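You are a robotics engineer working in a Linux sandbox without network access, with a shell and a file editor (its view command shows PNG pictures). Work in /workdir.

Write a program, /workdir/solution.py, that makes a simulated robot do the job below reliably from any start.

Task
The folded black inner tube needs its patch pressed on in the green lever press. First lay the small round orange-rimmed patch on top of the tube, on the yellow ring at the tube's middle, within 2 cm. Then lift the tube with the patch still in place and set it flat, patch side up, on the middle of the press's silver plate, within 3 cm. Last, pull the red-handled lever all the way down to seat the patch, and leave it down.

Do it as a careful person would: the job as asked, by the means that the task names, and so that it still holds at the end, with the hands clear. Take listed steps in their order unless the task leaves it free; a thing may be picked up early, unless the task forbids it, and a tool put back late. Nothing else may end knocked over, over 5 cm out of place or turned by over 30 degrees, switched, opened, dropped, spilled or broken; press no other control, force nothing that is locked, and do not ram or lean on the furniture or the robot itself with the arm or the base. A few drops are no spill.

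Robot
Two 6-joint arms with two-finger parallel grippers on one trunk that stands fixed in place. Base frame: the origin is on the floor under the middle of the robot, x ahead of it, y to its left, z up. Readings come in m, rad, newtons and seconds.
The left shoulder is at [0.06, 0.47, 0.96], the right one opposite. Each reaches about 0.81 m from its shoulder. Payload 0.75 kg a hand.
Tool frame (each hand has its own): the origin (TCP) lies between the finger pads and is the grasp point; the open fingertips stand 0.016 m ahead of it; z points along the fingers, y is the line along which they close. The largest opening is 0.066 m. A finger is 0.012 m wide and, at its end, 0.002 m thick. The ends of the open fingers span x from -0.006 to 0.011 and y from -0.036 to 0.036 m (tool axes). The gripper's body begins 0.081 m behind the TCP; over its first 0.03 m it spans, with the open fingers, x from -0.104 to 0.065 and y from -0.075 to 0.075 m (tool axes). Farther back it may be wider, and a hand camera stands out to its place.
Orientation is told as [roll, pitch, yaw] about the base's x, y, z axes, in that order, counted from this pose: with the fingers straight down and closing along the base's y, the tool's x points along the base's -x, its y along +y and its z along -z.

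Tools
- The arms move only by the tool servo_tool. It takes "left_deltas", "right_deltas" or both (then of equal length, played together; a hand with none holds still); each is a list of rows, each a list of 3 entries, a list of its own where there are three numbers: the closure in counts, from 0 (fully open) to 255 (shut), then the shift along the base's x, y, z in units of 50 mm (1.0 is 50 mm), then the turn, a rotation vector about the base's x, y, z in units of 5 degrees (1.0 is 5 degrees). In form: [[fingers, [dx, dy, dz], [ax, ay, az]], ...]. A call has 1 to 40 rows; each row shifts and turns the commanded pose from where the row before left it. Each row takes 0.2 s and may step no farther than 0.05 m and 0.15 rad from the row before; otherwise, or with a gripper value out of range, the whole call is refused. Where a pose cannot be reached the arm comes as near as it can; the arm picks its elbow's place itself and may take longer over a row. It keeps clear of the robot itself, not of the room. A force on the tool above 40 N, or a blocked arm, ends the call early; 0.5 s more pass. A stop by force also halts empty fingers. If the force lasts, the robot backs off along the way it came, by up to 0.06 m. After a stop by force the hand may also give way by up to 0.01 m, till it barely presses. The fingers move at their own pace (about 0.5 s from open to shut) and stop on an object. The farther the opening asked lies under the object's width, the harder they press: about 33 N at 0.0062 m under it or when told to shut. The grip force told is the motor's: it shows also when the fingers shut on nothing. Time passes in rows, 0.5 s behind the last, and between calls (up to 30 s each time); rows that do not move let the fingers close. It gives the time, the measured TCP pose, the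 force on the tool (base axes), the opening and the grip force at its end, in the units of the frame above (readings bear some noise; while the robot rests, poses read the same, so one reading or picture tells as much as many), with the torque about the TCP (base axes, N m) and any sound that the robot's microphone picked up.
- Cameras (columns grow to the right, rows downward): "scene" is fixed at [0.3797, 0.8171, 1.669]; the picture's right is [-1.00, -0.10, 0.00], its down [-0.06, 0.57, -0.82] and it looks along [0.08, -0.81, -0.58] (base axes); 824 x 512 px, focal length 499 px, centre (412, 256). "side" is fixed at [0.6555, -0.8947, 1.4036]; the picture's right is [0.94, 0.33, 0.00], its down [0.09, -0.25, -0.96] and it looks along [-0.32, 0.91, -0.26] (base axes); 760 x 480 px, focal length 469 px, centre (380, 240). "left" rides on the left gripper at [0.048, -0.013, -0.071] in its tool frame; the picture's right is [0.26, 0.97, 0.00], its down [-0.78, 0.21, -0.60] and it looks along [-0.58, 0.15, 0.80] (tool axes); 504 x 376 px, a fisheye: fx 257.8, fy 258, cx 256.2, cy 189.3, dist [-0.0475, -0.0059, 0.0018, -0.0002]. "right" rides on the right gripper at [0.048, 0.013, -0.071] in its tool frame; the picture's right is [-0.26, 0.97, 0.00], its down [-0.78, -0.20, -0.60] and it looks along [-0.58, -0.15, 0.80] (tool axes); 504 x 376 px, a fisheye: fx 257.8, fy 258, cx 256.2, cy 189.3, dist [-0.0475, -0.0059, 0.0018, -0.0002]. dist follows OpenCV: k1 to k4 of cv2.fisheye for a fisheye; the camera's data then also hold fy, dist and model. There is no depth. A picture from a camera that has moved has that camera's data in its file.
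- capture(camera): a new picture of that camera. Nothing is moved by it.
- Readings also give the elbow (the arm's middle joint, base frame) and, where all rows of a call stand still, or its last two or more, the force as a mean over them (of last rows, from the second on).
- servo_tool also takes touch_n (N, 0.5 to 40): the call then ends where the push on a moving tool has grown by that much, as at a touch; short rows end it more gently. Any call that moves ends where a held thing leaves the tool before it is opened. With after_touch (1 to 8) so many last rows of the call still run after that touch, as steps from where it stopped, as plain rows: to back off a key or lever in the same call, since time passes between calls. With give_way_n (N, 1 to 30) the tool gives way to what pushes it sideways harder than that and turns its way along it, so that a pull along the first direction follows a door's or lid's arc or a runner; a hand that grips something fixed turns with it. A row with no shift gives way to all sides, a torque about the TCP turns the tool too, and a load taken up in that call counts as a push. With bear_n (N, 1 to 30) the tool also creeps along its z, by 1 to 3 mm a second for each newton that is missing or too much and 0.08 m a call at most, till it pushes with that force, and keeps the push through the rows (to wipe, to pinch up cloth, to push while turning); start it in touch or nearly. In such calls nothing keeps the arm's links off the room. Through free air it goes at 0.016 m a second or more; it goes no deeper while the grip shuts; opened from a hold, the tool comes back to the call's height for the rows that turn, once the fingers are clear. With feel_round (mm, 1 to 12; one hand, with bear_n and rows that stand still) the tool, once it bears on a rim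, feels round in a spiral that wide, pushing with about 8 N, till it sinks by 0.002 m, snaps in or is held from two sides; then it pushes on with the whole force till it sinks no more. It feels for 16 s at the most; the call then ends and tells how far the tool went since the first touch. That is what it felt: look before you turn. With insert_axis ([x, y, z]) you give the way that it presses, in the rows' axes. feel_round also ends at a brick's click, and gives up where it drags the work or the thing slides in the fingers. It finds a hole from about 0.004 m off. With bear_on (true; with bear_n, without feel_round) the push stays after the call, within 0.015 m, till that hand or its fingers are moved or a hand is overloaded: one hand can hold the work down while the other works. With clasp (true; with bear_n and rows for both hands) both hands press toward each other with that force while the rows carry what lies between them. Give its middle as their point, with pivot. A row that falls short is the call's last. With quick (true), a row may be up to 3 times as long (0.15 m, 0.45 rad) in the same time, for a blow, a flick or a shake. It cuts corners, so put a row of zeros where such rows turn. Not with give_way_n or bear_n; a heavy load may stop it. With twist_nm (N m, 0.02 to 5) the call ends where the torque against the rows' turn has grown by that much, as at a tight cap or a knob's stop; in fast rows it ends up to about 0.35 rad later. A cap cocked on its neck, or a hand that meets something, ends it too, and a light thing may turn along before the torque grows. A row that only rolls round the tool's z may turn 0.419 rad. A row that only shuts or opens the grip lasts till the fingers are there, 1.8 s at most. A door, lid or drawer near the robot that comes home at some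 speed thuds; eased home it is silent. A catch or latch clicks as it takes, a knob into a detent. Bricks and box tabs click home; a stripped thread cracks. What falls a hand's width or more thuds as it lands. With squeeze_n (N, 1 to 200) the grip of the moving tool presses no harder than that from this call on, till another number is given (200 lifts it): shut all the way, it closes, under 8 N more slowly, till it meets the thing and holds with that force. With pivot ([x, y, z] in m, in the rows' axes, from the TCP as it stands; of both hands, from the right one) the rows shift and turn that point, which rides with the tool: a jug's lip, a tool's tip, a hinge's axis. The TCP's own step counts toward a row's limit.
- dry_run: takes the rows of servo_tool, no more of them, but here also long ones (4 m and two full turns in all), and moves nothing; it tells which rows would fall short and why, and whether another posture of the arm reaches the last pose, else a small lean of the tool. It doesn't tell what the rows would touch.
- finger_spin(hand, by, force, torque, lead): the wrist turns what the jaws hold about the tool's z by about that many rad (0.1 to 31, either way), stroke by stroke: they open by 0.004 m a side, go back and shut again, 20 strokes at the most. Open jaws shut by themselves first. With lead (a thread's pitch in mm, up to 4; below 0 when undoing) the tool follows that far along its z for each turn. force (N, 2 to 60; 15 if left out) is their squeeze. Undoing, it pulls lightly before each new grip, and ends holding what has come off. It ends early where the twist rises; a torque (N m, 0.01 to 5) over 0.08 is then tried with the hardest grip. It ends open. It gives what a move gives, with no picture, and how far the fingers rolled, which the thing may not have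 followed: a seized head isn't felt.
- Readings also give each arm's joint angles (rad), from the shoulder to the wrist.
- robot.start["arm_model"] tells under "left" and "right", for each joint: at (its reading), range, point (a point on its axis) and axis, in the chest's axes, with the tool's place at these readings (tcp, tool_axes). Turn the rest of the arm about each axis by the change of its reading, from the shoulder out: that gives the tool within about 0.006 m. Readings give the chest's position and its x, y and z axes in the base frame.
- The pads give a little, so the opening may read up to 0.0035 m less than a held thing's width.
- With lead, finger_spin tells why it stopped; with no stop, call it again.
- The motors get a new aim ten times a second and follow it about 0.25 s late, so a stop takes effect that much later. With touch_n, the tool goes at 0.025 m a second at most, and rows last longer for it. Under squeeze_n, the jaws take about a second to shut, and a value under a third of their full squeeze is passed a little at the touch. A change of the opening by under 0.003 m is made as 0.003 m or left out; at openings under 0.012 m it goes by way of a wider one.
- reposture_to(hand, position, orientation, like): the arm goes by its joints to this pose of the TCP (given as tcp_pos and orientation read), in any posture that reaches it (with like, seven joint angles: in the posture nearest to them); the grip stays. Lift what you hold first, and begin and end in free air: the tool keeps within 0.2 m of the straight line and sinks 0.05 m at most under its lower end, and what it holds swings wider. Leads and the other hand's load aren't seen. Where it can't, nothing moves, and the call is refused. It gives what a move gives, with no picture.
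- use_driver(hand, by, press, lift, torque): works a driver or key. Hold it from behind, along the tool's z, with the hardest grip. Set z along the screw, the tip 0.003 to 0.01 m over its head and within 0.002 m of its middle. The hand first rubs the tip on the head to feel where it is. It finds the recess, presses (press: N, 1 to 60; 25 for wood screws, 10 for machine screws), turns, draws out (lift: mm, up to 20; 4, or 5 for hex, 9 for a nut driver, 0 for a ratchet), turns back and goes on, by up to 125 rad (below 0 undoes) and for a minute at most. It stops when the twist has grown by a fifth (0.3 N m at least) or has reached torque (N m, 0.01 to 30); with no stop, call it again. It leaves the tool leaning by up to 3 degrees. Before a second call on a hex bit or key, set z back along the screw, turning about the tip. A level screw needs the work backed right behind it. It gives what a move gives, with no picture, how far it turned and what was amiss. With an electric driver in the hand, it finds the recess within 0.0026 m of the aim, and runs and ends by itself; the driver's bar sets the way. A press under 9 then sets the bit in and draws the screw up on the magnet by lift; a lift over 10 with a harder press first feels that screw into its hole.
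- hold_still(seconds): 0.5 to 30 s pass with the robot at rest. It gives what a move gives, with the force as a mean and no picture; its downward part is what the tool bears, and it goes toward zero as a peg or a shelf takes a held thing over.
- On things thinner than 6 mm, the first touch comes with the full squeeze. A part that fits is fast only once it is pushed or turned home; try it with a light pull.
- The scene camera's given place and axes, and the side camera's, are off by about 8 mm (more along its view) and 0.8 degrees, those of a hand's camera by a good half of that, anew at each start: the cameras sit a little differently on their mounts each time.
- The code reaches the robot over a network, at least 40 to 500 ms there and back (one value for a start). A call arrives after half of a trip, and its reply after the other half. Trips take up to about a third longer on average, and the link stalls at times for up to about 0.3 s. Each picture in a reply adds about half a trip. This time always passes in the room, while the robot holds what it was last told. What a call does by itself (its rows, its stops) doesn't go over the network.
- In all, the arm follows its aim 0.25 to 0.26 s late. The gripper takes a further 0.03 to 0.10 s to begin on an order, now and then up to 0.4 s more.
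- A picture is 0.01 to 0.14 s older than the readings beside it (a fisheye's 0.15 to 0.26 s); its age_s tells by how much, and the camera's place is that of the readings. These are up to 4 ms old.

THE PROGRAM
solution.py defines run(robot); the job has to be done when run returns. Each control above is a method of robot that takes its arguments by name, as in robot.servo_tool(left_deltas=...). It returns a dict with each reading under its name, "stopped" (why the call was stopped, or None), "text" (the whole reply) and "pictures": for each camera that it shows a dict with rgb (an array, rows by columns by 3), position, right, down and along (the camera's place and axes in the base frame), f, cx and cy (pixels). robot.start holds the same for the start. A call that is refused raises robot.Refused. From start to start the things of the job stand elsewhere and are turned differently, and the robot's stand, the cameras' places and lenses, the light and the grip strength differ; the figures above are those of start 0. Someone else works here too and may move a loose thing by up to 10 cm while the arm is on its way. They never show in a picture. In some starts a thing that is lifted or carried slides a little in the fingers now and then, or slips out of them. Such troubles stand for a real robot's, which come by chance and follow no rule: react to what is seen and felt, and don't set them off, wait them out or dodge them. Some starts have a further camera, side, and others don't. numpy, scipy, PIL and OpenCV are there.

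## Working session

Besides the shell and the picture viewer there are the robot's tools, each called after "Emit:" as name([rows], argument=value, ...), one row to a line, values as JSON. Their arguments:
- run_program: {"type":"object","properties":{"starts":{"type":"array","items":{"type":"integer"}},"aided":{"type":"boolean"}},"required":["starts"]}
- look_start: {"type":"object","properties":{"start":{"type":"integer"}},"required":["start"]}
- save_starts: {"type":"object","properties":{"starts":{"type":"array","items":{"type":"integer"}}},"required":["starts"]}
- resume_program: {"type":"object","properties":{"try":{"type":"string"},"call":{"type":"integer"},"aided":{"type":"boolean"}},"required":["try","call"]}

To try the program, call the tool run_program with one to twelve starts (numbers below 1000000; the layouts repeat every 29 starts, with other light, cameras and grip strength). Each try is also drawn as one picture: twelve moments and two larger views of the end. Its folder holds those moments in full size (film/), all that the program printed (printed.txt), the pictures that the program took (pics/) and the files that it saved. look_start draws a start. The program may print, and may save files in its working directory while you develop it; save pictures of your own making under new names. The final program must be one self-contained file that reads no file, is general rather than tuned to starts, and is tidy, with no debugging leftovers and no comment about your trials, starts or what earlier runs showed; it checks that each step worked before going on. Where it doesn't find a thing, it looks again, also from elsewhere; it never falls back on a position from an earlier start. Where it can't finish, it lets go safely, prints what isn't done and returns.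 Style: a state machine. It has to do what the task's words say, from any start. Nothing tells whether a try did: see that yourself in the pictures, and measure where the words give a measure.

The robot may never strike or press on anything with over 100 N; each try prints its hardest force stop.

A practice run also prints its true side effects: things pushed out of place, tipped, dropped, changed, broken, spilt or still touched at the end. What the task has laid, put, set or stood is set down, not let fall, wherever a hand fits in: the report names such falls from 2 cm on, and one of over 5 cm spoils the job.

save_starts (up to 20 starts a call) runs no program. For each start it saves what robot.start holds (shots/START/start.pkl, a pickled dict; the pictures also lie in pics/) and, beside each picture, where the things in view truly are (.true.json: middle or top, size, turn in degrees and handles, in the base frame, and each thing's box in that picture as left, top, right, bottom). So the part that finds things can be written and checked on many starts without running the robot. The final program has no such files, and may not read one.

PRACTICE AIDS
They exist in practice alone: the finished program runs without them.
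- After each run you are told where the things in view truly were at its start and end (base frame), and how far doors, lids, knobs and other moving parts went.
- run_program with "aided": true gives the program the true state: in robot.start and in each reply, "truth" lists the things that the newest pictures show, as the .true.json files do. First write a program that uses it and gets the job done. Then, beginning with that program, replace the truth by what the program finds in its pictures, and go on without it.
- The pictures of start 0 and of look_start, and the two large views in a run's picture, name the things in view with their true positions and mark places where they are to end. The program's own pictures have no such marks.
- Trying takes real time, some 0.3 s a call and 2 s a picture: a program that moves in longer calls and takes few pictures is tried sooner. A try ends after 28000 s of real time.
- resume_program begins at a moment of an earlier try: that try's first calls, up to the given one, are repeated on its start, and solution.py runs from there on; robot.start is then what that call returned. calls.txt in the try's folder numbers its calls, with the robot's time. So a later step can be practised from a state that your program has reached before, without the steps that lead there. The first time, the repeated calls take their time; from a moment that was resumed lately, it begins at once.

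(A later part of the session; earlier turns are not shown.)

Emit:
run_program(starts=[2029,3044,3073,3102,3131,3160,3189,3218,3247,3276,3305,3334], aided=true)

```text
start 2029: the program ran to its end; ended at 234 s after 113 calls; force stops 1, the hardest at 40 N; side effects: none; picture: runs/037_start2029/film.png
truly, at the start (base frame, m): tube patch middle [0.597, -0.125, 0.881], turned 37.0 degrees; folded inner tube middle [0.616, 0.028, 0.897], turned 90.0 degrees; vulcaniser plate top [0.64, 0.25, 0.9], turned -90.0 degrees; tube vulcaniser clamp lever middle [0.709, 0.25, 1.116], turned to 0.0 degrees (shut 0.0, open 40.0); tube vulcaniser switch middle [0.486, 0.37, 0.83], turned to 0.0 degrees (shut 0.0, open 90.0)
truly, at the end (base frame, m): tube patch middle [0.623, 0.257, 0.909], turned 79.0 degrees; folded inner tube middle [0.623, 0.256, 0.917], turned 149.0 degrees; vulcaniser plate top [0.64, 0.25, 0.9], turned -90.0 degrees; tube vulcaniser clamp lever middle [0.68, 0.25, 1.009], turned to 38.2 degrees (shut 0.0, open 40.0); tube vulcaniser switch middle [0.486, 0.37, 0.83], turned to 0.0 degrees (shut 0.0, open 90.0)
truly, parts that move: tube vulcaniser clamp lever turns from 0 (shut) to 40 (open) degrees: 0 at the start, 0 to 38.2 on the way, 38.2 at the end; tube vulcaniser switch turns from 0 (shut) to 90 (open) degrees: 0 at the start, 0 to 0 on the way, 0 at the end
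Done: the patch is on the tube, the tube is on the plate and the lever is down.
CREEP -17,7 -17,6 | -17,7 -17,6 | -17,7 -17,6
pick(patch r 38 R) withdraw(42) pick(patch l 50) withdraw(42) pick(tube l 50) withdraw(6) [-16,7 -17,6] release_lever(38) H37.4
t 233 believed misses 1.8 6.2 mounts [True, True]

start 3044: the program ran to its end; ended at 203 s after 113 calls; force stops 1, the hardest at 40 N; side effects: none; picture: runs/037_start3044/film.png
truly, at the start (base frame, m): tube patch middle [0.597, -0.125, 0.881], turned 37.0 degrees; folded inner tube middle [0.616, 0.028, 0.897], turned 90.0 degrees; vulcaniser plate top [0.64, 0.25, 0.9], turned -90.0 degrees; tube vulcaniser clamp lever middle [0.709, 0.25, 1.116], turned to 0.0 degrees (shut 0.0, open 40.0); tube vulcaniser switch middle [0.486, 0.37, 0.83], turned to 0.0 degrees (shut 0.0, open 90.0)
truly, at the end (base frame, m): tube patch middle [0.622, 0.255, 0.909], turned 69.0 degrees; folded inner tube middle [0.624, 0.255, 0.917], turned 149.0 degrees; vulcaniser plate top [0.64, 0.25, 0.9], turned -90.0 degrees; tube vulcaniser clamp lever middle [0.68, 0.25, 1.009], turned to 38.2 degrees (shut 0.0, open 40.0); tube vulcaniser switch middle [0.486, 0.37, 0.83], turned to 0.0 degrees (shut 0.0, open 90.0)
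truly, parts that move: tube vulcaniser clamp lever turns from 0 (shut) to 40 (open) degrees: 0 at the start, 0 to 38.2 on the way, 38.2 at the end; tube vulcaniser switch turns from 0 (shut) to 90 (open) degrees: 0 at the start, 0 to 0 on the way, 0 at the end
Done: the patch is on the tube, the tube is on the plate and the lever is down.
CREEP -17,5 -16,5 | -17,5 -16,5 | -18,5 -16,5
pick(patch r 38 R) withdraw(42) pick(patch l 50) withdraw(43) pick(tube l 50) withdraw(6) [-17,5 -16,5] release_lever(38) H37.6
t 202 believed misses 1.4 5.3 mounts [True, True]

start 3073: the program ran to its end; ended at 152 s after 95 calls; force stops 0; side effects: none; picture: runs/037_start3073/film.png
truly, at the start (base frame, m): tube patch middle [0.597, -0.125, 0.881], turned 37.0 degrees; folded inner tube middle [0.616, 0.028, 0.897], turned 90.0 degrees; vulcaniser plate top [0.64, 0.25, 0.9], turned -90.0 degrees; tube vulcaniser clamp lever middle [0.709, 0.25, 1.116], turned to 0.0 degrees (shut 0.0, open 40.0); tube vulcaniser switch middle [0.486, 0.37, 0.83], turned to 0.0 degrees (shut 0.0, open 90.0)
truly, at the end (base frame, m): tube patch middle [0.62, 0.262, 0.909], turned 85.0 degrees; folded inner tube middle [0.622, 0.257, 0.917], turned 148.0 degrees; vulcaniser plate top [0.64, 0.25, 0.9], turned -90.0 degrees; tube vulcaniser clamp lever middle [0.68, 0.25, 1.009], turned to 38.2 degrees (shut 0.0, open 40.0); tube vulcaniser switch middle [0.486, 0.37, 0.83], turned to 0.0 degrees (shut 0.0, open 90.0)
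truly, parts that move: tube vulcaniser clamp lever turns from 0 (shut) to 40 (open) degrees: 0 at the start, 0 to 38.3 on the way, 38.2 at the end; tube vulcaniser switch turns from 0 (shut) to 90 (open) degrees: 0 at the start, 0 to 0 on the way, 0 at the end
Done: the patch is on the tube, the tube is on the plate and the lever is down.
CREEP -19,12 -18,7 | -19,12 -18,7 | -20,12 -18,7
pick(patch r 55) withdraw(42) pick(tube l 50) withdraw(6) [-18,12 -18,7] release_lever(38) H38.6
t 152 believed misses 4.5 8.0 mounts [True, True]

start 3102: the program ran to its end; ended at 176 s after 113 calls; force stops 1, the hardest at 40 N; side effects: none; picture: runs/037_start3102/film.png
truly, at the start (base frame, m): tube patch middle [0.597, -0.125, 0.881], turned 37.0 degrees; folded inner tube middle [0.616, 0.028, 0.897], turned 90.0 degrees; vulcaniser plate top [0.64, 0.25, 0.9], turned -90.0 degrees; tube vulcaniser clamp lever middle [0.709, 0.25, 1.116], turned to 0.0 degrees (shut 0.0, open 40.0); tube vulcaniser switch middle [0.486, 0.37, 0.83], turned to 0.0 degrees (shut 0.0, open 90.0)
truly, at the end (base frame, m): tube patch middle [0.626, 0.257, 0.909], turned 92.0 degrees; folded inner tube middle [0.628, 0.257, 0.917], turned 147.0 degrees; vulcaniser plate top [0.64, 0.25, 0.9], turned -90.0 degrees; tube vulcaniser clamp lever middle [0.68, 0.25, 1.009], turned to 38.1 degrees (shut 0.0, open 40.0); tube vulcaniser switch middle [0.486, 0.37, 0.83], turned to 0.0 degrees (shut 0.0, open 90.0)
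truly, parts that move: tube vulcaniser clamp lever turns from 0 (shut) to 40 (open) degrees: 0 at the start, 0 to 38.2 on the way, 38.1 at the end; tube vulcaniser switch turns from 0 (shut) to 90 (open) degrees: 0 at the start, 0 to 0 on the way, 0 at the end
Done: the patch is on the tube, the tube is on the plate and the lever is down.
CREEP -13,7 -12,7 | -14,7 -12,7 | -14,7 -12,7
pick(patch r 38 R) withdraw(42) pick(patch l 50) withdraw(43) pick(tube l 50) withdraw(6) [-13,7 -12,7] release_lever(38) H37.0
t 175 believed misses 0.6 7.3 mounts [True, True]

start 3131: the program ran to its end; ended at 172 s after 95 calls; force stops 1, the hardest at 40 N; side effects: none; picture: runs/037_start3131/film.png
truly, at the start (base frame, m): tube patch middle [0.597, -0.125, 0.881], turned 37.0 degrees; folded inner tube middle [0.616, 0.028, 0.897], turned 90.0 degrees; vulcaniser plate top [0.64, 0.25, 0.9], turned -90.0 degrees; tube vulcaniser clamp lever middle [0.709, 0.25, 1.116], turned to 0.0 degrees (shut 0.0, open 40.0); tube vulcaniser switch middle [0.486, 0.37, 0.83], turned to 0.0 degrees (shut 0.0, open 90.0)
truly, at the end (base frame, m): tube patch middle [0.622, 0.262, 0.909], turned 83.0 degrees; folded inner tube middle [0.623, 0.255, 0.917], turned 148.0 degrees; vulcaniser plate top [0.64, 0.25, 0.9], turned -90.0 degrees; tube vulcaniser clamp lever middle [0.68, 0.25, 1.009], turned to 38.2 degrees (shut 0.0, open 40.0); tube vulcaniser switch middle [0.486, 0.37, 0.83], turned to 0.0 degrees (shut 0.0, open 90.0)
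truly, parts that move: tube vulcaniser clamp lever turns from 0 (shut) to 40 (open) degrees: 0 at the start, 0 to 38.3 on the way, 38.2 at the end; tube vulcaniser switch turns from 0 (shut) to 90 (open) degrees: 0 at the start, 0 to 0 on the way, 0 at the end
Done: the patch is on the tube, the tube is on the plate and the lever is down.
CREEP -17,12 -17,5 | -17,12 -17,5 | -18,12 -17,5
pick(patch r 55) withdraw(42) pick(tube l 50) withdraw(6) [-17,12 -17,5] release_lever(38) H37.0
t 171 believed misses 6.1 5.4 mounts [True, True]

start 3160: the program ran to its end; ended at 195 s after 93 calls; force stops 0; side effects: none; picture: runs/037_start3160/film.png
truly, at the start (base frame, m): tube patch middle [0.597, -0.125, 0.881], turned 37.0 degrees; folded inner tube middle [0.616, 0.028, 0.897], turned 90.0 degrees; vulcaniser plate top [0.64, 0.25, 0.9], turned -90.0 degrees; tube vulcaniser clamp lever middle [0.709, 0.25, 1.116], turned to 0.0 degrees (shut 0.0, open 40.0); tube vulcaniser switch middle [0.486, 0.37, 0.83], turned to 0.0 degrees (shut 0.0, open 90.0)
truly, at the end (base frame, m): tube patch middle [0.627, 0.259, 0.909], turned 83.0 degrees; folded inner tube middle [0.625, 0.254, 0.917], turned 148.0 degrees; vulcaniser plate top [0.64, 0.25, 0.9], turned -90.0 degrees; tube vulcaniser clamp lever middle [0.68, 0.25, 1.009], turned to 38.1 degrees (shut 0.0, open 40.0); tube vulcaniser switch middle [0.486, 0.37, 0.83], turned to 0.0 degrees (shut 0.0, open 90.0)
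truly, parts that move: tube vulcaniser clamp lever turns from 0 (shut) to 40 (open) degrees: 0 at the start, 0 to 38.2 on the way, 38.1 at the end; tube vulcaniser switch turns from 0 (shut) to 90 (open) degrees: 0 at the start, 0 to 0 on the way, 0 at the end
Done: the patch is on the tube, the tube is on the plate and the lever is down.
CREEP -12,9 -15,4 | -12,9 -15,4 | -13,9 -15,4
pick(patch r 55) withdraw(42) pick(tube l 50) withdraw(6) [-12,9 -15,4] release_lever(38) H36.7
t 194 believed misses 5.9 3.6 mounts [True, True]

start 3189: the program ran to its end; ended at 185 s after 121 calls; force stops 1, the hardest at 40 N; side effects: none; picture: runs/037_start3189/film.png
truly, at the start (base frame, m): tube patch middle [0.597, -0.125, 0.881], turned 37.0 degrees; folded inner tube middle [0.616, 0.028, 0.897], turned 90.0 degrees; vulcaniser plate top [0.64, 0.25, 0.9], turned -90.0 degrees; tube vulcaniser clamp lever middle [0.709, 0.25, 1.116], turned to 0.0 degrees (shut 0.0, open 40.0); tube vulcaniser switch middle [0.486, 0.37, 0.83], turned to 0.0 degrees (shut 0.0, open 90.0)
truly, at the end (base frame, m): tube patch middle [0.625, 0.255, 0.909], turned 77.0 degrees; folded inner tube middle [0.626, 0.254, 0.917], turned 147.0 degrees; vulcaniser plate top [0.64, 0.25, 0.9], turned -90.0 degrees; tube vulcaniser clamp lever middle [0.68, 0.25, 1.009], turned to 38.1 degrees (shut 0.0, open 40.0); tube vulcaniser switch middle [0.486, 0.37, 0.83], turned to 0.0 degrees (shut 0.0, open 90.0)
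truly, parts that move: tube vulcaniser clamp lever turns from 0 (shut) to 40 (open) degrees: 0 at the start, 0 to 38.2 on the way, 38.1 at the end; tube vulcaniser switch turns from 0 (shut) to 90 (open) degrees: 0 at the start, 0 to 0 on the way, 0 at the end
Done: the patch is on the tube, the tube is on the plate and the lever is down.
CREEP -14,5 -14,4 | -14,5 -14,4 | -15,5 -14,4
pick(patch r 38 R) withdraw(42) pick(patch l 50) withdraw(42) pick(tube l 50) withdraw(6) [-13,5 -14,4] release_lever(39) H37.2
t 185 believed misses 1.1 3.8 mounts [True, True]

start 3218: the program ran to its end; ended at 190 s after 115 calls; force stops 1, the hardest at 40 N; side effects: none; picture: runs/037_start3218/film.png
truly, at the start (base frame, m): tube patch middle [0.597, -0.125, 0.881], turned 37.0 degrees; folded inner tube middle [0.616, 0.028, 0.897], turned 90.0 degrees; vulcaniser plate top [0.64, 0.25, 0.9], turned -90.0 degrees; tube vulcaniser clamp lever middle [0.709, 0.25, 1.116], turned to 0.0 degrees (shut 0.0, open 40.0); tube vulcaniser switch middle [0.486, 0.37, 0.83], turned to 0.0 degrees (shut 0.0, open 90.0)
truly, at the end (base frame, m): tube patch middle [0.624, 0.254, 0.909], turned 80.0 degrees; folded inner tube middle [0.624, 0.254, 0.917], turned 149.0 degrees; vulcaniser plate top [0.64, 0.25, 0.9], turned -90.0 degrees; tube vulcaniser clamp lever middle [0.68, 0.25, 1.009], turned to 38.2 degrees (shut 0.0, open 40.0); tube vulcaniser switch middle [0.486, 0.37, 0.83], turned to 0.0 degrees (shut 0.0, open 90.0)
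truly, parts that move: tube vulcaniser clamp lever turns from 0 (shut) to 40 (open) degrees: 0 at the start, 0 to 38.2 on the way, 38.2 at the end; tube vulcaniser switch turns from 0 (shut) to 90 (open) degrees: 0 at the start, 0 to 0 on the way, 0 at the end
Done: the patch is on the tube, the tube is on the plate and the lever is down.
CREEP -16,4 -16,4 | -16,4 -16,4 | -16,4 -16,4
pick(patch r 38 R) withdraw(42) pick(patch l 50) withdraw(42) pick(tube l 50) withdraw(6) [-16,4 -16,4] release_lever(38) H38.5
t 190 believed misses 0.2 4.3 mounts [True, True]

start 3247: the program ran to its end; ended at 188 s after 113 calls; force stops 1, the hardest at 40 N; side effects: none; picture: runs/037_start3247/film.png
truly, at the start (base frame, m): tube patch middle [0.597, -0.125, 0.881], turned 37.0 degrees; folded inner tube middle [0.616, 0.028, 0.897], turned 90.0 degrees; vulcaniser plate top [0.64, 0.25, 0.9], turned -90.0 degrees; tube vulcaniser clamp lever middle [0.709, 0.25, 1.116], turned to 0.0 degrees (shut 0.0, open 40.0); tube vulcaniser switch middle [0.486, 0.37, 0.83], turned to 0.0 degrees (shut 0.0, open 90.0)
truly, at the end (base frame, m): tube patch middle [0.626, 0.259, 0.909], turned 97.0 degrees; folded inner tube middle [0.625, 0.257, 0.917], turned 149.0 degrees; vulcaniser plate top [0.64, 0.25, 0.9], turned -90.0 degrees; tube vulcaniser clamp lever middle [0.68, 0.25, 1.009], turned to 38.1 degrees (shut 0.0, open 40.0); tube vulcaniser switch middle [0.486, 0.37, 0.83], turned to 0.0 degrees (shut 0.0, open 90.0)
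truly, parts that move: tube vulcaniser clamp lever turns from 0 (shut) to 40 (open) degrees: 0 at the start, 0 to 38.2 on the way, 38.1 at the end; tube vulcaniser switch turns from 0 (shut) to 90 (open) degrees: 0 at the start, 0 to 0 on the way, 0 at the end
Done: the patch is on the tube, the tube is on the plate and the lever is down.
CREEP -14,9 -15,7 | -14,9 -15,7 | -14,9 -15,7
pick(patch r 38 R) withdraw(42) pick(patch l 44) withdraw(42) pick(tube l 50) withdraw(6) [-13,9 -15,7] release_lever(38) H37.2
t 188 believed misses 2.5 7.4 mounts [True, True]

start 3276: the program ran to its end; ended at 217 s after 113 calls; force stops 1, the hardest at 40 N; side effects: none; picture: runs/037_start3276/film.png
truly, at the start (base frame, m): tube patch middle [0.597, -0.125, 0.881], turned 37.0 degrees; folded inner tube middle [0.616, 0.028, 0.897], turned 90.0 degrees; vulcaniser plate top [0.64, 0.25, 0.9], turned -90.0 degrees; tube vulcaniser clamp lever middle [0.709, 0.25, 1.116], turned to 0.0 degrees (shut 0.0, open 40.0); tube vulcaniser switch middle [0.486, 0.37, 0.83], turned to 0.0 degrees (shut 0.0, open 90.0)
truly, at the end (base frame, m): tube patch middle [0.629, 0.257, 0.909], turned 79.0 degrees; folded inner tube middle [0.629, 0.256, 0.917], turned 148.0 degrees; vulcaniser plate top [0.64, 0.25, 0.9], turned -90.0 degrees; tube vulcaniser clamp lever middle [0.68, 0.25, 1.009], turned to 38.1 degrees (shut 0.0, open 40.0); tube vulcaniser switch middle [0.486, 0.37, 0.83], turned to 0.0 degrees (shut 0.0, open 90.0)
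truly, parts that move: tube vulcaniser clamp lever turns from 0 (shut) to 40 (open) degrees: 0 at the start, 0 to 38.2 on the way, 38.1 at the end; tube vulcaniser switch turns from 0 (shut) to 90 (open) degrees: 0 at the start, 0 to 0 on the way, 0 at the end
Done: the patch is on the tube, the tube is on the plate and the lever is down.
CREEP -11,7 -11,6 | -11,7 -11,6 | -11,7 -11,6
pick(patch r 38 R) withdraw(42) pick(patch l 50) withdraw(42) pick(tube l 50) withdraw(6) [-11,7 -11,6] release_lever(38) H37.4
t 216 believed misses 1.5 6.4 mounts [True, True]

start 3305: the program ran to its end; ended at 271 s after 143 calls; force stops 1, the hardest at 40 N; side effects: none; picture: runs/037_start3305/film.png
truly, at the start (base frame, m): tube patch middle [0.597, -0.125, 0.881], turned 37.0 degrees; folded inner tube middle [0.616, 0.028, 0.897], turned 90.0 degrees; vulcaniser plate top [0.64, 0.25, 0.9], turned -90.0 degrees; tube vulcaniser clamp lever middle [0.709, 0.25, 1.116], turned to 0.0 degrees (shut 0.0, open 40.0); tube vulcaniser switch middle [0.486, 0.37, 0.83], turned to 0.0 degrees (shut 0.0, open 90.0)
truly, at the end (base frame, m): tube patch middle [0.628, 0.254, 0.909], turned 102.0 degrees; folded inner tube middle [0.625, 0.254, 0.917], turned 140.0 degrees; vulcaniser plate top [0.64, 0.25, 0.9], turned -90.0 degrees; tube vulcaniser clamp lever middle [0.68, 0.25, 1.009], turned to 38.1 degrees (shut 0.0, open 40.0); tube vulcaniser switch middle [0.486, 0.37, 0.83], turned to 0.0 degrees (shut 0.0, open 90.0)
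truly, parts that move: tube vulcaniser clamp lever turns from 0 (shut) to 40 (open) degrees: 0 at the start, 0 to 38.1 on the way, 38.1 at the end; tube vulcaniser switch turns from 0 (shut) to 90 (open) degrees: 0 at the start, 0 to 0 on the way, 0 at the end
Done: the patch is on the tube, the tube is on the plate and the lever is down.
CREEP -12,4 -15,4 | -12,4 -15,4 | -12,4 -15,4
pick(patch r 38 R) STOP recover withdraw(34) pick(patch r 44 R) withdraw(43) pick(patch l 50) withdraw(42) pick(tube l 50) withdraw(6) [-12,5 -15,4] release_lever(38) H37.7
t 270 believed misses 2.4 3.4 mounts [True, True]

start 3334: the program ran to its end; ended at 183 s after 119 calls; force stops 1, the hardest at 40 N; side effects: none; picture: runs/037_start3334/film.png
truly, at the start (base frame, m): tube patch middle [0.597, -0.125, 0.881], turned 37.0 degrees; folded inner tube middle [0.616, 0.028, 0.897], turned 90.0 degrees; vulcaniser plate top [0.64, 0.25, 0.9], turned -90.0 degrees; tube vulcaniser clamp lever middle [0.709, 0.25, 1.116], turned to 0.0 degrees (shut 0.0, open 40.0); tube vulcaniser switch middle [0.486, 0.37, 0.83], turned to 0.0 degrees (shut 0.0, open 90.0)
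truly, at the end (base frame, m): tube patch middle [0.631, 0.252, 0.909], turned 80.0 degrees; folded inner tube middle [0.629, 0.252, 0.917], turned 148.0 degrees; vulcaniser plate top [0.64, 0.25, 0.9], turned -90.0 degrees; tube vulcaniser clamp lever middle [0.68, 0.25, 1.009], turned to 38.1 degrees (shut 0.0, open 40.0); tube vulcaniser switch middle [0.486, 0.37, 0.83], turned to 0.0 degrees (shut 0.0, open 90.0)
truly, parts that move: tube vulcaniser clamp lever turns from 0 (shut) to 40 (open) degrees: 0 at the start, 0 to 38.2 on the way, 38.1 at the end; tube vulcaniser switch turns from 0 (shut) to 90 (open) degrees: 0 at the start, 0 to 0 on the way, 0 at the end
Done: the patch is on the tube, the tube is on the plate and the lever is down.
CREEP -9,2 -11,2 | -9,2 -11,2 | -9,2 -11,2
pick(patch r 38 R) withdraw(42) pick(patch l 50) withdraw(42) pick(tube l 50) withdraw(6) [-9,2 -11,2] release_lever(38) H38.7
t 183 believed misses 1.5 5.7 mounts [True, True]
```

Emit:
run_program(starts=[41017,52384,63901,74455,85120,96733,107248,118862,129307,140596,151971,162444], aided=true)

```text
start 41017: the program ran to its end; ended at 182 s after 114 calls; force stops 1, the hardest at 40 N; side effects: none; picture: runs/038_start41017/film.png
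truly, at the start (base frame, m): tube patch middle [0.621, -0.071, 0.881], turned 157.0 degrees; folded inner tube middle [0.586, 0.079, 0.897], turned 90.0 degrees; vulcaniser plate top [0.59, 0.3, 0.9], turned -90.0 degrees; tube vulcaniser clamp lever middle [0.659, 0.3, 1.116], turned to 0.0 degrees (shut 0.0, open 40.0); tube vulcaniser switch middle [0.436, 0.42, 0.83], turned to 0.0 degrees (shut 0.0, open 90.0)
truly, at the end (base frame, m): tube patch middle [0.578, 0.307, 0.909], turned -111.0 degrees; folded inner tube middle [0.577, 0.303, 0.917], turned 151.0 degrees; vulcaniser plate top [0.59, 0.3, 0.9], turned -90.0 degrees; tube vulcaniser clamp lever middle [0.63, 0.3, 1.009], turned to 38.1 degrees (shut 0.0, open 40.0); tube vulcaniser switch middle [0.436, 0.42, 0.83], turned to 0.0 degrees (shut 0.0, open 90.0)
truly, parts that move: tube vulcaniser clamp lever turns from 0 (shut) to 40 (open) degrees: 0 at the start, 0 to 38.2 on the way, 38.1 at the end; tube vulcaniser switch turns from 0 (shut) to 90 (open) degrees: 0 at the start, 0 to 0 on the way, 0 at the end
Done: the patch is on the tube, the tube is on the plate and the lever is down.
CREEP -12,7 -13,3 | -12,7 -13,3 | -12,7 -13,3
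pick(patch r 44 R) withdraw(43) pick(patch l 38) withdraw(42) pick(tube l 50) withdraw(6) [-12,7 -13,3] release_lever(38) H37.3
t 182 believed misses 4.0 3.4 mounts [True, True]

start 52384: the program ran to its end; ended at 188 s after 133 calls; force stops 1, the hardest at 40 N; side effects: none; picture: runs/038_start52384/film.png
truly, at the start (base frame, m): tube patch middle [0.516, -0.103, 0.881], turned 39.0 degrees; folded inner tube middle [0.634, -0.054, 0.897], turned 90.0 degrees; vulcaniser plate top [0.59, 0.25, 0.9], turned -90.0 degrees; tube vulcaniser clamp lever middle [0.659, 0.25, 1.116], turned to 0.0 degrees (shut 0.0, open 40.0); tube vulcaniser switch middle [0.436, 0.37, 0.83], turned to 0.0 degrees (shut 0.0, open 90.0)
truly, at the end (base frame, m): tube patch middle [0.576, 0.253, 0.909], turned 127.0 degrees; folded inner tube middle [0.573, 0.251, 0.917], turned 139.0 degrees; vulcaniser plate top [0.59, 0.25, 0.9], turned -90.0 degrees; tube vulcaniser clamp lever middle [0.63, 0.25, 1.009], turned to 38.1 degrees (shut 0.0, open 40.0); tube vulcaniser switch middle [0.436, 0.37, 0.83], turned to 0.0 degrees (shut 0.0, open 90.0)
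truly, parts that move: tube vulcaniser clamp lever turns from 0 (shut) to 40 (open) degrees: 0 at the start, 0 to 38.3 on the way, 38.1 at the end; tube vulcaniser switch turns from 0 (shut) to 90 (open) degrees: 0 at the start, 0 to 0 on the way, 0 at the end
Done: the patch is on the tube, the tube is on the plate and the lever is down.
CREEP -14,3 -17,1 | -14,3 -17,1 | -14,3 -17,1
pick(patch r 44) STOP recover withdraw(32) pick(patch r 44) withdraw(42) pick(tube l 50) STOP recover withdraw(0) pick(tube l 50) withdraw(6) [-14,2 -17,1] release_lever(38) H38.7
t 188 believed misses 3.5 2.1 mounts [True, True]

start 63901: the program ran to its end; ended at 184 s after 91 calls; force stops 1, the hardest at 40 N; side effects: none; picture: runs/038_start63901/film.png
truly, at the start (base frame, m): tube patch middle [0.391, -0.154, 0.881], turned 139.0 degrees; folded inner tube middle [0.354, -0.01, 0.897], turned 90.0 degrees; vulcaniser plate top [0.44, 0.2, 0.9], turned -90.0 degrees; tube vulcaniser clamp lever middle [0.509, 0.2, 1.116], turned to 0.0 degrees (shut 0.0, open 40.0); tube vulcaniser switch middle [0.286, 0.32, 0.83], turned to 0.0 degrees (shut 0.0, open 90.0)
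truly, at the end (base frame, m): tube patch middle [0.42, 0.205, 0.909], turned -145.0 degrees; folded inner tube middle [0.428, 0.204, 0.917], turned 140.0 degrees; vulcaniser plate top [0.44, 0.2, 0.9], turned -90.0 degrees; tube vulcaniser clamp lever middle [0.48, 0.2, 1.009], turned to 38.2 degrees (shut 0.0, open 40.0); tube vulcaniser switch middle [0.286, 0.32, 0.83], turned to 0.0 degrees (shut 0.0, open 90.0)
truly, parts that move: tube vulcaniser clamp lever turns from 0 (shut) to 40 (open) degrees: 0 at the start, 0 to 38.3 on the way, 38.2 at the end; tube vulcaniser switch turns from 0 (shut) to 90 (open) degrees: 0 at the start, 0 to 0 on the way, 0 at the end
Done: the patch is on the tube, the tube is on the plate and the lever is down.
CREEP -20,5 -12,4 | -20,5 -12,4 | -20,5 -12,4
pick(patch r 22) withdraw(42) pick(tube l 50) withdraw(6) [-19,5 -12,4] release_lever(38) H36.9
t 183 believed misses 7.2 3.3 mounts [True, True]

start 74455: the program ran to its end; ended at 155 s after 92 calls; force stops 1, the hardest at 40 N; side effects: none; picture: runs/038_start74455/film.png
truly, at the start (base frame, m): tube patch middle [0.533, -0.079, 0.881], turned -71.0 degrees; folded inner tube middle [0.431, 0.063, 0.897], turned 90.0 degrees; vulcaniser plate top [0.54, 0.3, 0.9], turned -90.0 degrees; tube vulcaniser clamp lever middle [0.609, 0.3, 1.116], turned to 0.0 degrees (shut 0.0, open 40.0); tube vulcaniser switch middle [0.386, 0.42, 0.83], turned to 0.0 degrees (shut 0.0, open 90.0)
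truly, at the end (base frame, m): tube patch middle [0.526, 0.309, 0.909], turned 1.0 degrees; folded inner tube middle [0.527, 0.309, 0.917], turned 142.0 degrees; vulcaniser plate top [0.54, 0.3, 0.9], turned -90.0 degrees; tube vulcaniser clamp lever middle [0.58, 0.3, 1.009], turned to 38.2 degrees (shut 0.0, open 40.0); tube vulcaniser switch middle [0.386, 0.42, 0.83], turned to 0.0 degrees (shut 0.0, open 90.0)
truly, parts that move: tube vulcaniser clamp lever turns from 0 (shut) to 40 (open) degrees: 0 at the start, 0 to 38.2 on the way, 38.2 at the end; tube vulcaniser switch turns from 0 (shut) to 90 (open) degrees: 0 at the start, 0 to 0 on the way, 0 at the end
Done: the patch is on the tube, the tube is on the plate and the lever is down.
CREEP -14,9 -13,9 | -14,9 -13,9 | -14,9 -13,9
pick(patch r 38) withdraw(42) pick(tube l 50) withdraw(6) [-14,9 -13,9] release_lever(38) H38.9
t 154 believed misses 1.4 8.6 mounts [True, True]

start 85120: the program ran to its end; ended at 139 s after 84 calls; force stops 1, the hardest at 40 N; side effects: none; picture: runs/038_start85120/film.png
truly, at the start (base frame, m): tube patch middle [0.486, -0.021, 0.881], turned -79.0 degrees; folded inner tube middle [0.563, -0.001, 0.897], turned 90.0 degrees; vulcaniser plate top [0.59, 0.25, 0.9], turned -90.0 degrees; tube vulcaniser clamp lever middle [0.659, 0.25, 1.116], turned to 0.0 degrees (shut 0.0, open 40.0); tube vulcaniser switch middle [0.436, 0.37, 0.83], turned to 0.0 degrees (shut 0.0, open 90.0)
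truly, at the end (base frame, m): tube patch middle [0.576, 0.256, 0.909], turned -42.0 degrees; folded inner tube middle [0.573, 0.254, 0.917], turned 135.0 degrees; vulcaniser plate top [0.59, 0.25, 0.9], turned -90.0 degrees; tube vulcaniser clamp lever middle [0.63, 0.25, 1.009], turned to 38.2 degrees (shut 0.0, open 40.0); tube vulcaniser switch middle [0.436, 0.37, 0.83], turned to 0.0 degrees (shut 0.0, open 90.0)
truly, parts that move: tube vulcaniser clamp lever turns from 0 (shut) to 40 (open) degrees: 0 at the start, 0 to 38.3 on the way, 38.2 at the end; tube vulcaniser switch turns from 0 (shut) to 90 (open) degrees: 0 at the start, 0 to 0 on the way, 0 at the end
Done: the patch is on the tube, the tube is on the plate and the lever is down.
CREEP -14,5 -15,4 | -14,5 -16,4 | -14,6 -17,4
pick(patch l 44) withdraw(42) pick(tube l 50) withdraw(6) [-14,5 -14,4] release_lever(38) H38.9
t 139 believed misses 1.4 4.0 mounts [True, True]

start 96733: the program ran to its end; ended at 210 s after 115 calls; force stops 0; side effects: none; picture: runs/038_start96733/film.png
truly, at the start (base frame, m): tube patch middle [0.617, -0.097, 0.881], turned -171.0 degrees; folded inner tube middle [0.599, 0.109, 0.897], turned 90.0 degrees; vulcaniser plate top [0.64, 0.3, 0.9], turned -90.0 degrees; tube vulcaniser clamp lever middle [0.709, 0.3, 1.116], turned to 0.0 degrees (shut 0.0, open 40.0); tube vulcaniser switch middle [0.486, 0.42, 0.83], turned to 0.0 degrees (shut 0.0, open 90.0)
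truly, at the end (base frame, m): tube patch middle [0.622, 0.301, 0.909], turned -107.0 degrees; folded inner tube middle [0.625, 0.297, 0.917], turned 145.0 degrees; vulcaniser plate top [0.64, 0.3, 0.9], turned -90.0 degrees; tube vulcaniser clamp lever middle [0.68, 0.3, 1.009], turned to 38.2 degrees (shut 0.0, open 40.0); tube vulcaniser switch middle [0.486, 0.42, 0.83], turned to 0.0 degrees (shut 0.0, open 90.0)
truly, parts that move: tube vulcaniser clamp lever turns from 0 (shut) to 40 (open) degrees: 0 at the start, 0 to 38.3 on the way, 38.2 at the end; tube vulcaniser switch turns from 0 (shut) to 90 (open) degrees: 0 at the start, 0 to 0 on the way, 0 at the end
Done: the patch is on the tube, the tube is on the plate and the lever is down.
CREEP -18,1 -15,-3 | -18,1 -15,-3 | -18,1 -15,-3
pick(patch r 38 R) withdraw(43) pick(patch l 44) withdraw(43) pick(tube l 50) withdraw(7) [-18,1 -15,-3] release_lever(38) H36.8
t 210 believed misses 4.4 2.5 mounts [True, True]

start 107248: the program ran to its end; ended at 144 s after 90 calls; force stops 1, the hardest at 40 N; side effects: none; picture: runs/038_start107248/film.png
truly, at the start (base frame, m): tube patch middle [0.531, -0.137, 0.881], turned 1.0 degrees; folded inner tube middle [0.505, 0.02, 0.897], turned 90.0 degrees; vulcaniser plate top [0.59, 0.25, 0.9], turned -90.0 degrees; tube vulcaniser clamp lever middle [0.659, 0.25, 1.116], turned to 0.0 degrees (shut 0.0, open 40.0); tube vulcaniser switch middle [0.436, 0.37, 0.83], turned to 0.0 degrees (shut 0.0, open 90.0)
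truly, at the end (base frame, m): tube patch middle [0.571, 0.255, 0.909], turned 62.0 degrees; folded inner tube middle [0.575, 0.253, 0.917], turned 139.0 degrees; vulcaniser plate top [0.59, 0.25, 0.9], turned -90.0 degrees; tube vulcaniser clamp lever middle [0.63, 0.25, 1.009], turned to 38.2 degrees (shut 0.0, open 40.0); tube vulcaniser switch middle [0.436, 0.37, 0.83], turned to 0.0 degrees (shut 0.0, open 90.0)
truly, parts that move: tube vulcaniser clamp lever turns from 0 (shut) to 40 (open) degrees: 0 at the start, 0 to 38.2 on the way, 38.2 at the end; tube vulcaniser switch turns from 0 (shut) to 90 (open) degrees: 0 at the start, 0 to 0 on the way, 0 at the end
Done: the patch is on the tube, the tube is on the plate and the lever is down.
CREEP -18,5 -14,4 | -18,5 -14,4 | -19,5 -15,3
pick(patch r 38) withdraw(42) pick(tube l 50) withdraw(6) [-18,5 -14,4] release_lever(38) H38.9
t 144 believed misses 2.7 3.8 mounts [True, True]

start 118862: the program ran to its end; ended at 156 s after 91 calls; force stops 1, the hardest at 40 N; side effects: none; picture: runs/038_start118862/film.png
truly, at the start (base frame, m): tube patch middle [0.452, -0.17, 0.881], turned -2.0 degrees; folded inner tube middle [0.561, -0.091, 0.897], turned 90.0 degrees; vulcaniser plate top [0.54, 0.2, 0.9], turned -90.0 degrees; tube vulcaniser clamp lever middle [0.609, 0.2, 1.116], turned to 0.0 degrees (shut 0.0, open 40.0); tube vulcaniser switch middle [0.386, 0.32, 0.83], turned to 0.0 degrees (shut 0.0, open 90.0)
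truly, at the end (base frame, m): tube patch middle [0.527, 0.203, 0.909], turned 37.0 degrees; folded inner tube middle [0.527, 0.2, 0.917], turned 135.0 degrees; vulcaniser plate top [0.54, 0.2, 0.9], turned -90.0 degrees; tube vulcaniser clamp lever middle [0.58, 0.2, 1.009], turned to 38.2 degrees (shut 0.0, open 40.0); tube vulcaniser switch middle [0.386, 0.32, 0.83], turned to 0.0 degrees (shut 0.0, open 90.0)
truly, parts that move: tube vulcaniser clamp lever turns from 0 (shut) to 40 (open) degrees: 0 at the start, 0 to 38.2 on the way, 38.2 at the end; tube vulcaniser switch turns from 0 (shut) to 90 (open) degrees: 0 at the start, 0 to 0 on the way, 0 at the end
Done: the patch is on the tube, the tube is on the plate and the lever is down.
CREEP -13,3 -13,0 | -13,3 -13,0 | -13,3 -13,0
pick(patch r 30) withdraw(42) pick(tube l 50) withdraw(6) [-13,3 -13,0] release_lever(38) H39.1
t 156 believed misses 2.3 1.7 mounts [True, True]

start 129307: the program ran to its end; ended at 150 s after 91 calls; force stops 0; side effects: none; picture: runs/038_start129307/film.png
truly, at the start (base frame, m): tube patch middle [0.519, -0.124, 0.881], turned 133.0 degrees; folded inner tube middle [0.605, -0.022, 0.897], turned 90.0 degrees; vulcaniser plate top [0.59, 0.25, 0.9], turned -90.0 degrees; tube vulcaniser clamp lever middle [0.659, 0.25, 1.116], turned to 0.0 degrees (shut 0.0, open 40.0); tube vulcaniser switch middle [0.436, 0.37, 0.83], turned to 0.0 degrees (shut 0.0, open 90.0)
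truly, at the end (base frame, m): tube patch middle [0.569, 0.254, 0.909], turned 158.0 degrees; folded inner tube middle [0.573, 0.25, 0.917], turned 135.0 degrees; vulcaniser plate top [0.59, 0.25, 0.9], turned -90.0 degrees; tube vulcaniser clamp lever middle [0.63, 0.25, 1.008], turned to 38.2 degrees (shut 0.0, open 40.0); tube vulcaniser switch middle [0.436, 0.37, 0.83], turned to 0.0 degrees (shut 0.0, open 90.0)
truly, parts that move: tube vulcaniser clamp lever turns from 0 (shut) to 40 (open) degrees: 0 at the start, 0 to 38.3 on the way, 38.2 at the end; tube vulcaniser switch turns from 0 (shut) to 90 (open) degrees: 0 at the start, 0 to 0 on the way, 0 at the end
Done: the patch is on the tube, the tube is on the plate and the lever is down.
CREEP -21,4 -17,0 | -21,4 -17,0 | -21,4 -17,0
pick(patch r 44) withdraw(42) pick(tube l 50) withdraw(6) [-21,4 -17,0] release_lever(38) H37.1
t 150 believed misses 5.6 2.7 mounts [True, True]

start 140596: the program ran to its end; ended at 148 s after 90 calls; force stops 1, the hardest at 40 N; side effects: none; picture: runs/038_start140596/film.png
truly, at the start (base frame, m): tube patch middle [0.602, -0.054, 0.881], turned 173.0 degrees; folded inner tube middle [0.485, -0.008, 0.897], turned 90.0 degrees; vulcaniser plate top [0.54, 0.2, 0.9], turned -90.0 degrees; tube vulcaniser clamp lever middle [0.609, 0.2, 1.116], turned to 0.0 degrees (shut 0.0, open 40.0); tube vulcaniser switch middle [0.386, 0.32, 0.83], turned to 0.0 degrees (shut 0.0, open 90.0)
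truly, at the end (base frame, m): tube patch middle [0.517, 0.206, 0.909], turned -134.0 degrees; folded inner tube middle [0.526, 0.206, 0.917], turned 134.0 degrees; vulcaniser plate top [0.54, 0.2, 0.9], turned -90.0 degrees; tube vulcaniser clamp lever middle [0.58, 0.2, 1.008], turned to 38.2 degrees (shut 0.0, open 40.0); tube vulcaniser switch middle [0.386, 0.32, 0.83], turned to 0.0 degrees (shut 0.0, open 90.0)
truly, parts that move: tube vulcaniser clamp lever turns from 0 (shut) to 40 (open) degrees: 0 at the start, 0 to 38.3 on the way, 38.2 at the end; tube vulcaniser switch turns from 0 (shut) to 90 (open) degrees: 0 at the start, 0 to 0 on the way, 0 at the end
Done: the patch is on the tube, the tube is on the plate and the lever is down.
CREEP -23,6 -14,6 | -23,6 -14,6 | -23,6 -14,6
pick(patch r 38) withdraw(42) pick(tube l 50) withdraw(6) [-23,6 -14,6] release_lever(38) H38.9
t 147 believed misses 8.1 5.6 mounts [True, True]

start 151971: the program ran to its end; ended at 176 s after 116 calls; force stops 1, the hardest at 40 N; side effects: none; picture: runs/038_start151971/film.png
truly, at the start (base frame, m): tube patch middle [0.621, -0.071, 0.881], turned 157.0 degrees; folded inner tube middle [0.586, 0.079, 0.897], turned 90.0 degrees; vulcaniser plate top [0.59, 0.3, 0.9], turned -90.0 degrees; tube vulcaniser clamp lever middle [0.659, 0.3, 1.116], turned to 0.0 degrees (shut 0.0, open 40.0); tube vulcaniser switch middle [0.436, 0.42, 0.83], turned to 0.0 degrees (shut 0.0, open 90.0)
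truly, at the end (base frame, m): tube patch middle [0.579, 0.307, 0.909], turned -143.0 degrees; folded inner tube middle [0.576, 0.303, 0.917], turned 149.0 degrees; vulcaniser plate top [0.59, 0.3, 0.9], turned -90.0 degrees; tube vulcaniser clamp lever middle [0.63, 0.3, 1.009], turned to 38.1 degrees (shut 0.0, open 40.0); tube vulcaniser switch middle [0.436, 0.42, 0.83], turned to 0.0 degrees (shut 0.0, open 90.0)
truly, parts that move: tube vulcaniser clamp lever turns from 0 (shut) to 40 (open) degrees: 0 at the start, 0 to 38.2 on the way, 38.1 at the end; tube vulcaniser switch turns from 0 (shut) to 90 (open) degrees: 0 at the start, 0 to 0 on the way, 0 at the end
Done: the patch is on the tube, the tube is on the plate and the lever is down.
CREEP -11,7 -14,3 | -11,7 -14,3 | -11,7 -14,3
pick(patch r 44 R) withdraw(43) pick(patch l 38) withdraw(42) pick(tube l 50) withdraw(6) [-11,7 -14,3] release_lever(38) H37.2
t 176 believed misses 4.9 3.5 mounts [True, True]

start 162444: the program ran to its end; ended at 192 s after 95 calls; force stops 1, the hardest at 40 N; side effects: none; picture: runs/038_start162444/film.png
truly, at the start (base frame, m): tube patch middle [0.628, -0.148, 0.881], turned -90.0 degrees; folded inner tube middle [0.492, -0.029, 0.897], turned 90.0 degrees; vulcaniser plate top [0.54, 0.2, 0.9], turned -90.0 degrees; tube vulcaniser clamp lever middle [0.609, 0.2, 1.116], turned to 0.0 degrees (shut 0.0, open 40.0); tube vulcaniser switch middle [0.386, 0.32, 0.83], turned to 0.0 degrees (shut 0.0, open 90.0)
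truly, at the end (base frame, m): tube patch middle [0.527, 0.197, 0.909], turned -17.0 degrees; folded inner tube middle [0.53, 0.199, 0.917], turned 149.0 degrees; vulcaniser plate top [0.54, 0.2, 0.9], turned -90.0 degrees; tube vulcaniser clamp lever middle [0.58, 0.2, 1.009], turned to 38.2 degrees (shut 0.0, open 40.0); tube vulcaniser switch middle [0.386, 0.32, 0.83], turned to 0.0 degrees (shut 0.0, open 90.0)
truly, parts that move: tube vulcaniser clamp lever turns from 0 (shut) to 40 (open) degrees: 0 at the start, 0 to 38.2 on the way, 38.2 at the end; tube vulcaniser switch turns from 0 (shut) to 90 (open) degrees: 0 at the start, 0 to 0 on the way, 0 at the end
Done: the patch is on the tube, the tube is on the plate and the lever is down.
CREEP -13,-3 -10,-1 | -13,-3 -10,-1 | -13,-3 -10,-1
pick(patch r 38) withdraw(43) pick(tube l 50) withdraw(6) [-13,-3 -10,-1] release_lever(38) H38.2
t 191 believed misses 3.0 5.3 mounts [True, True]
```

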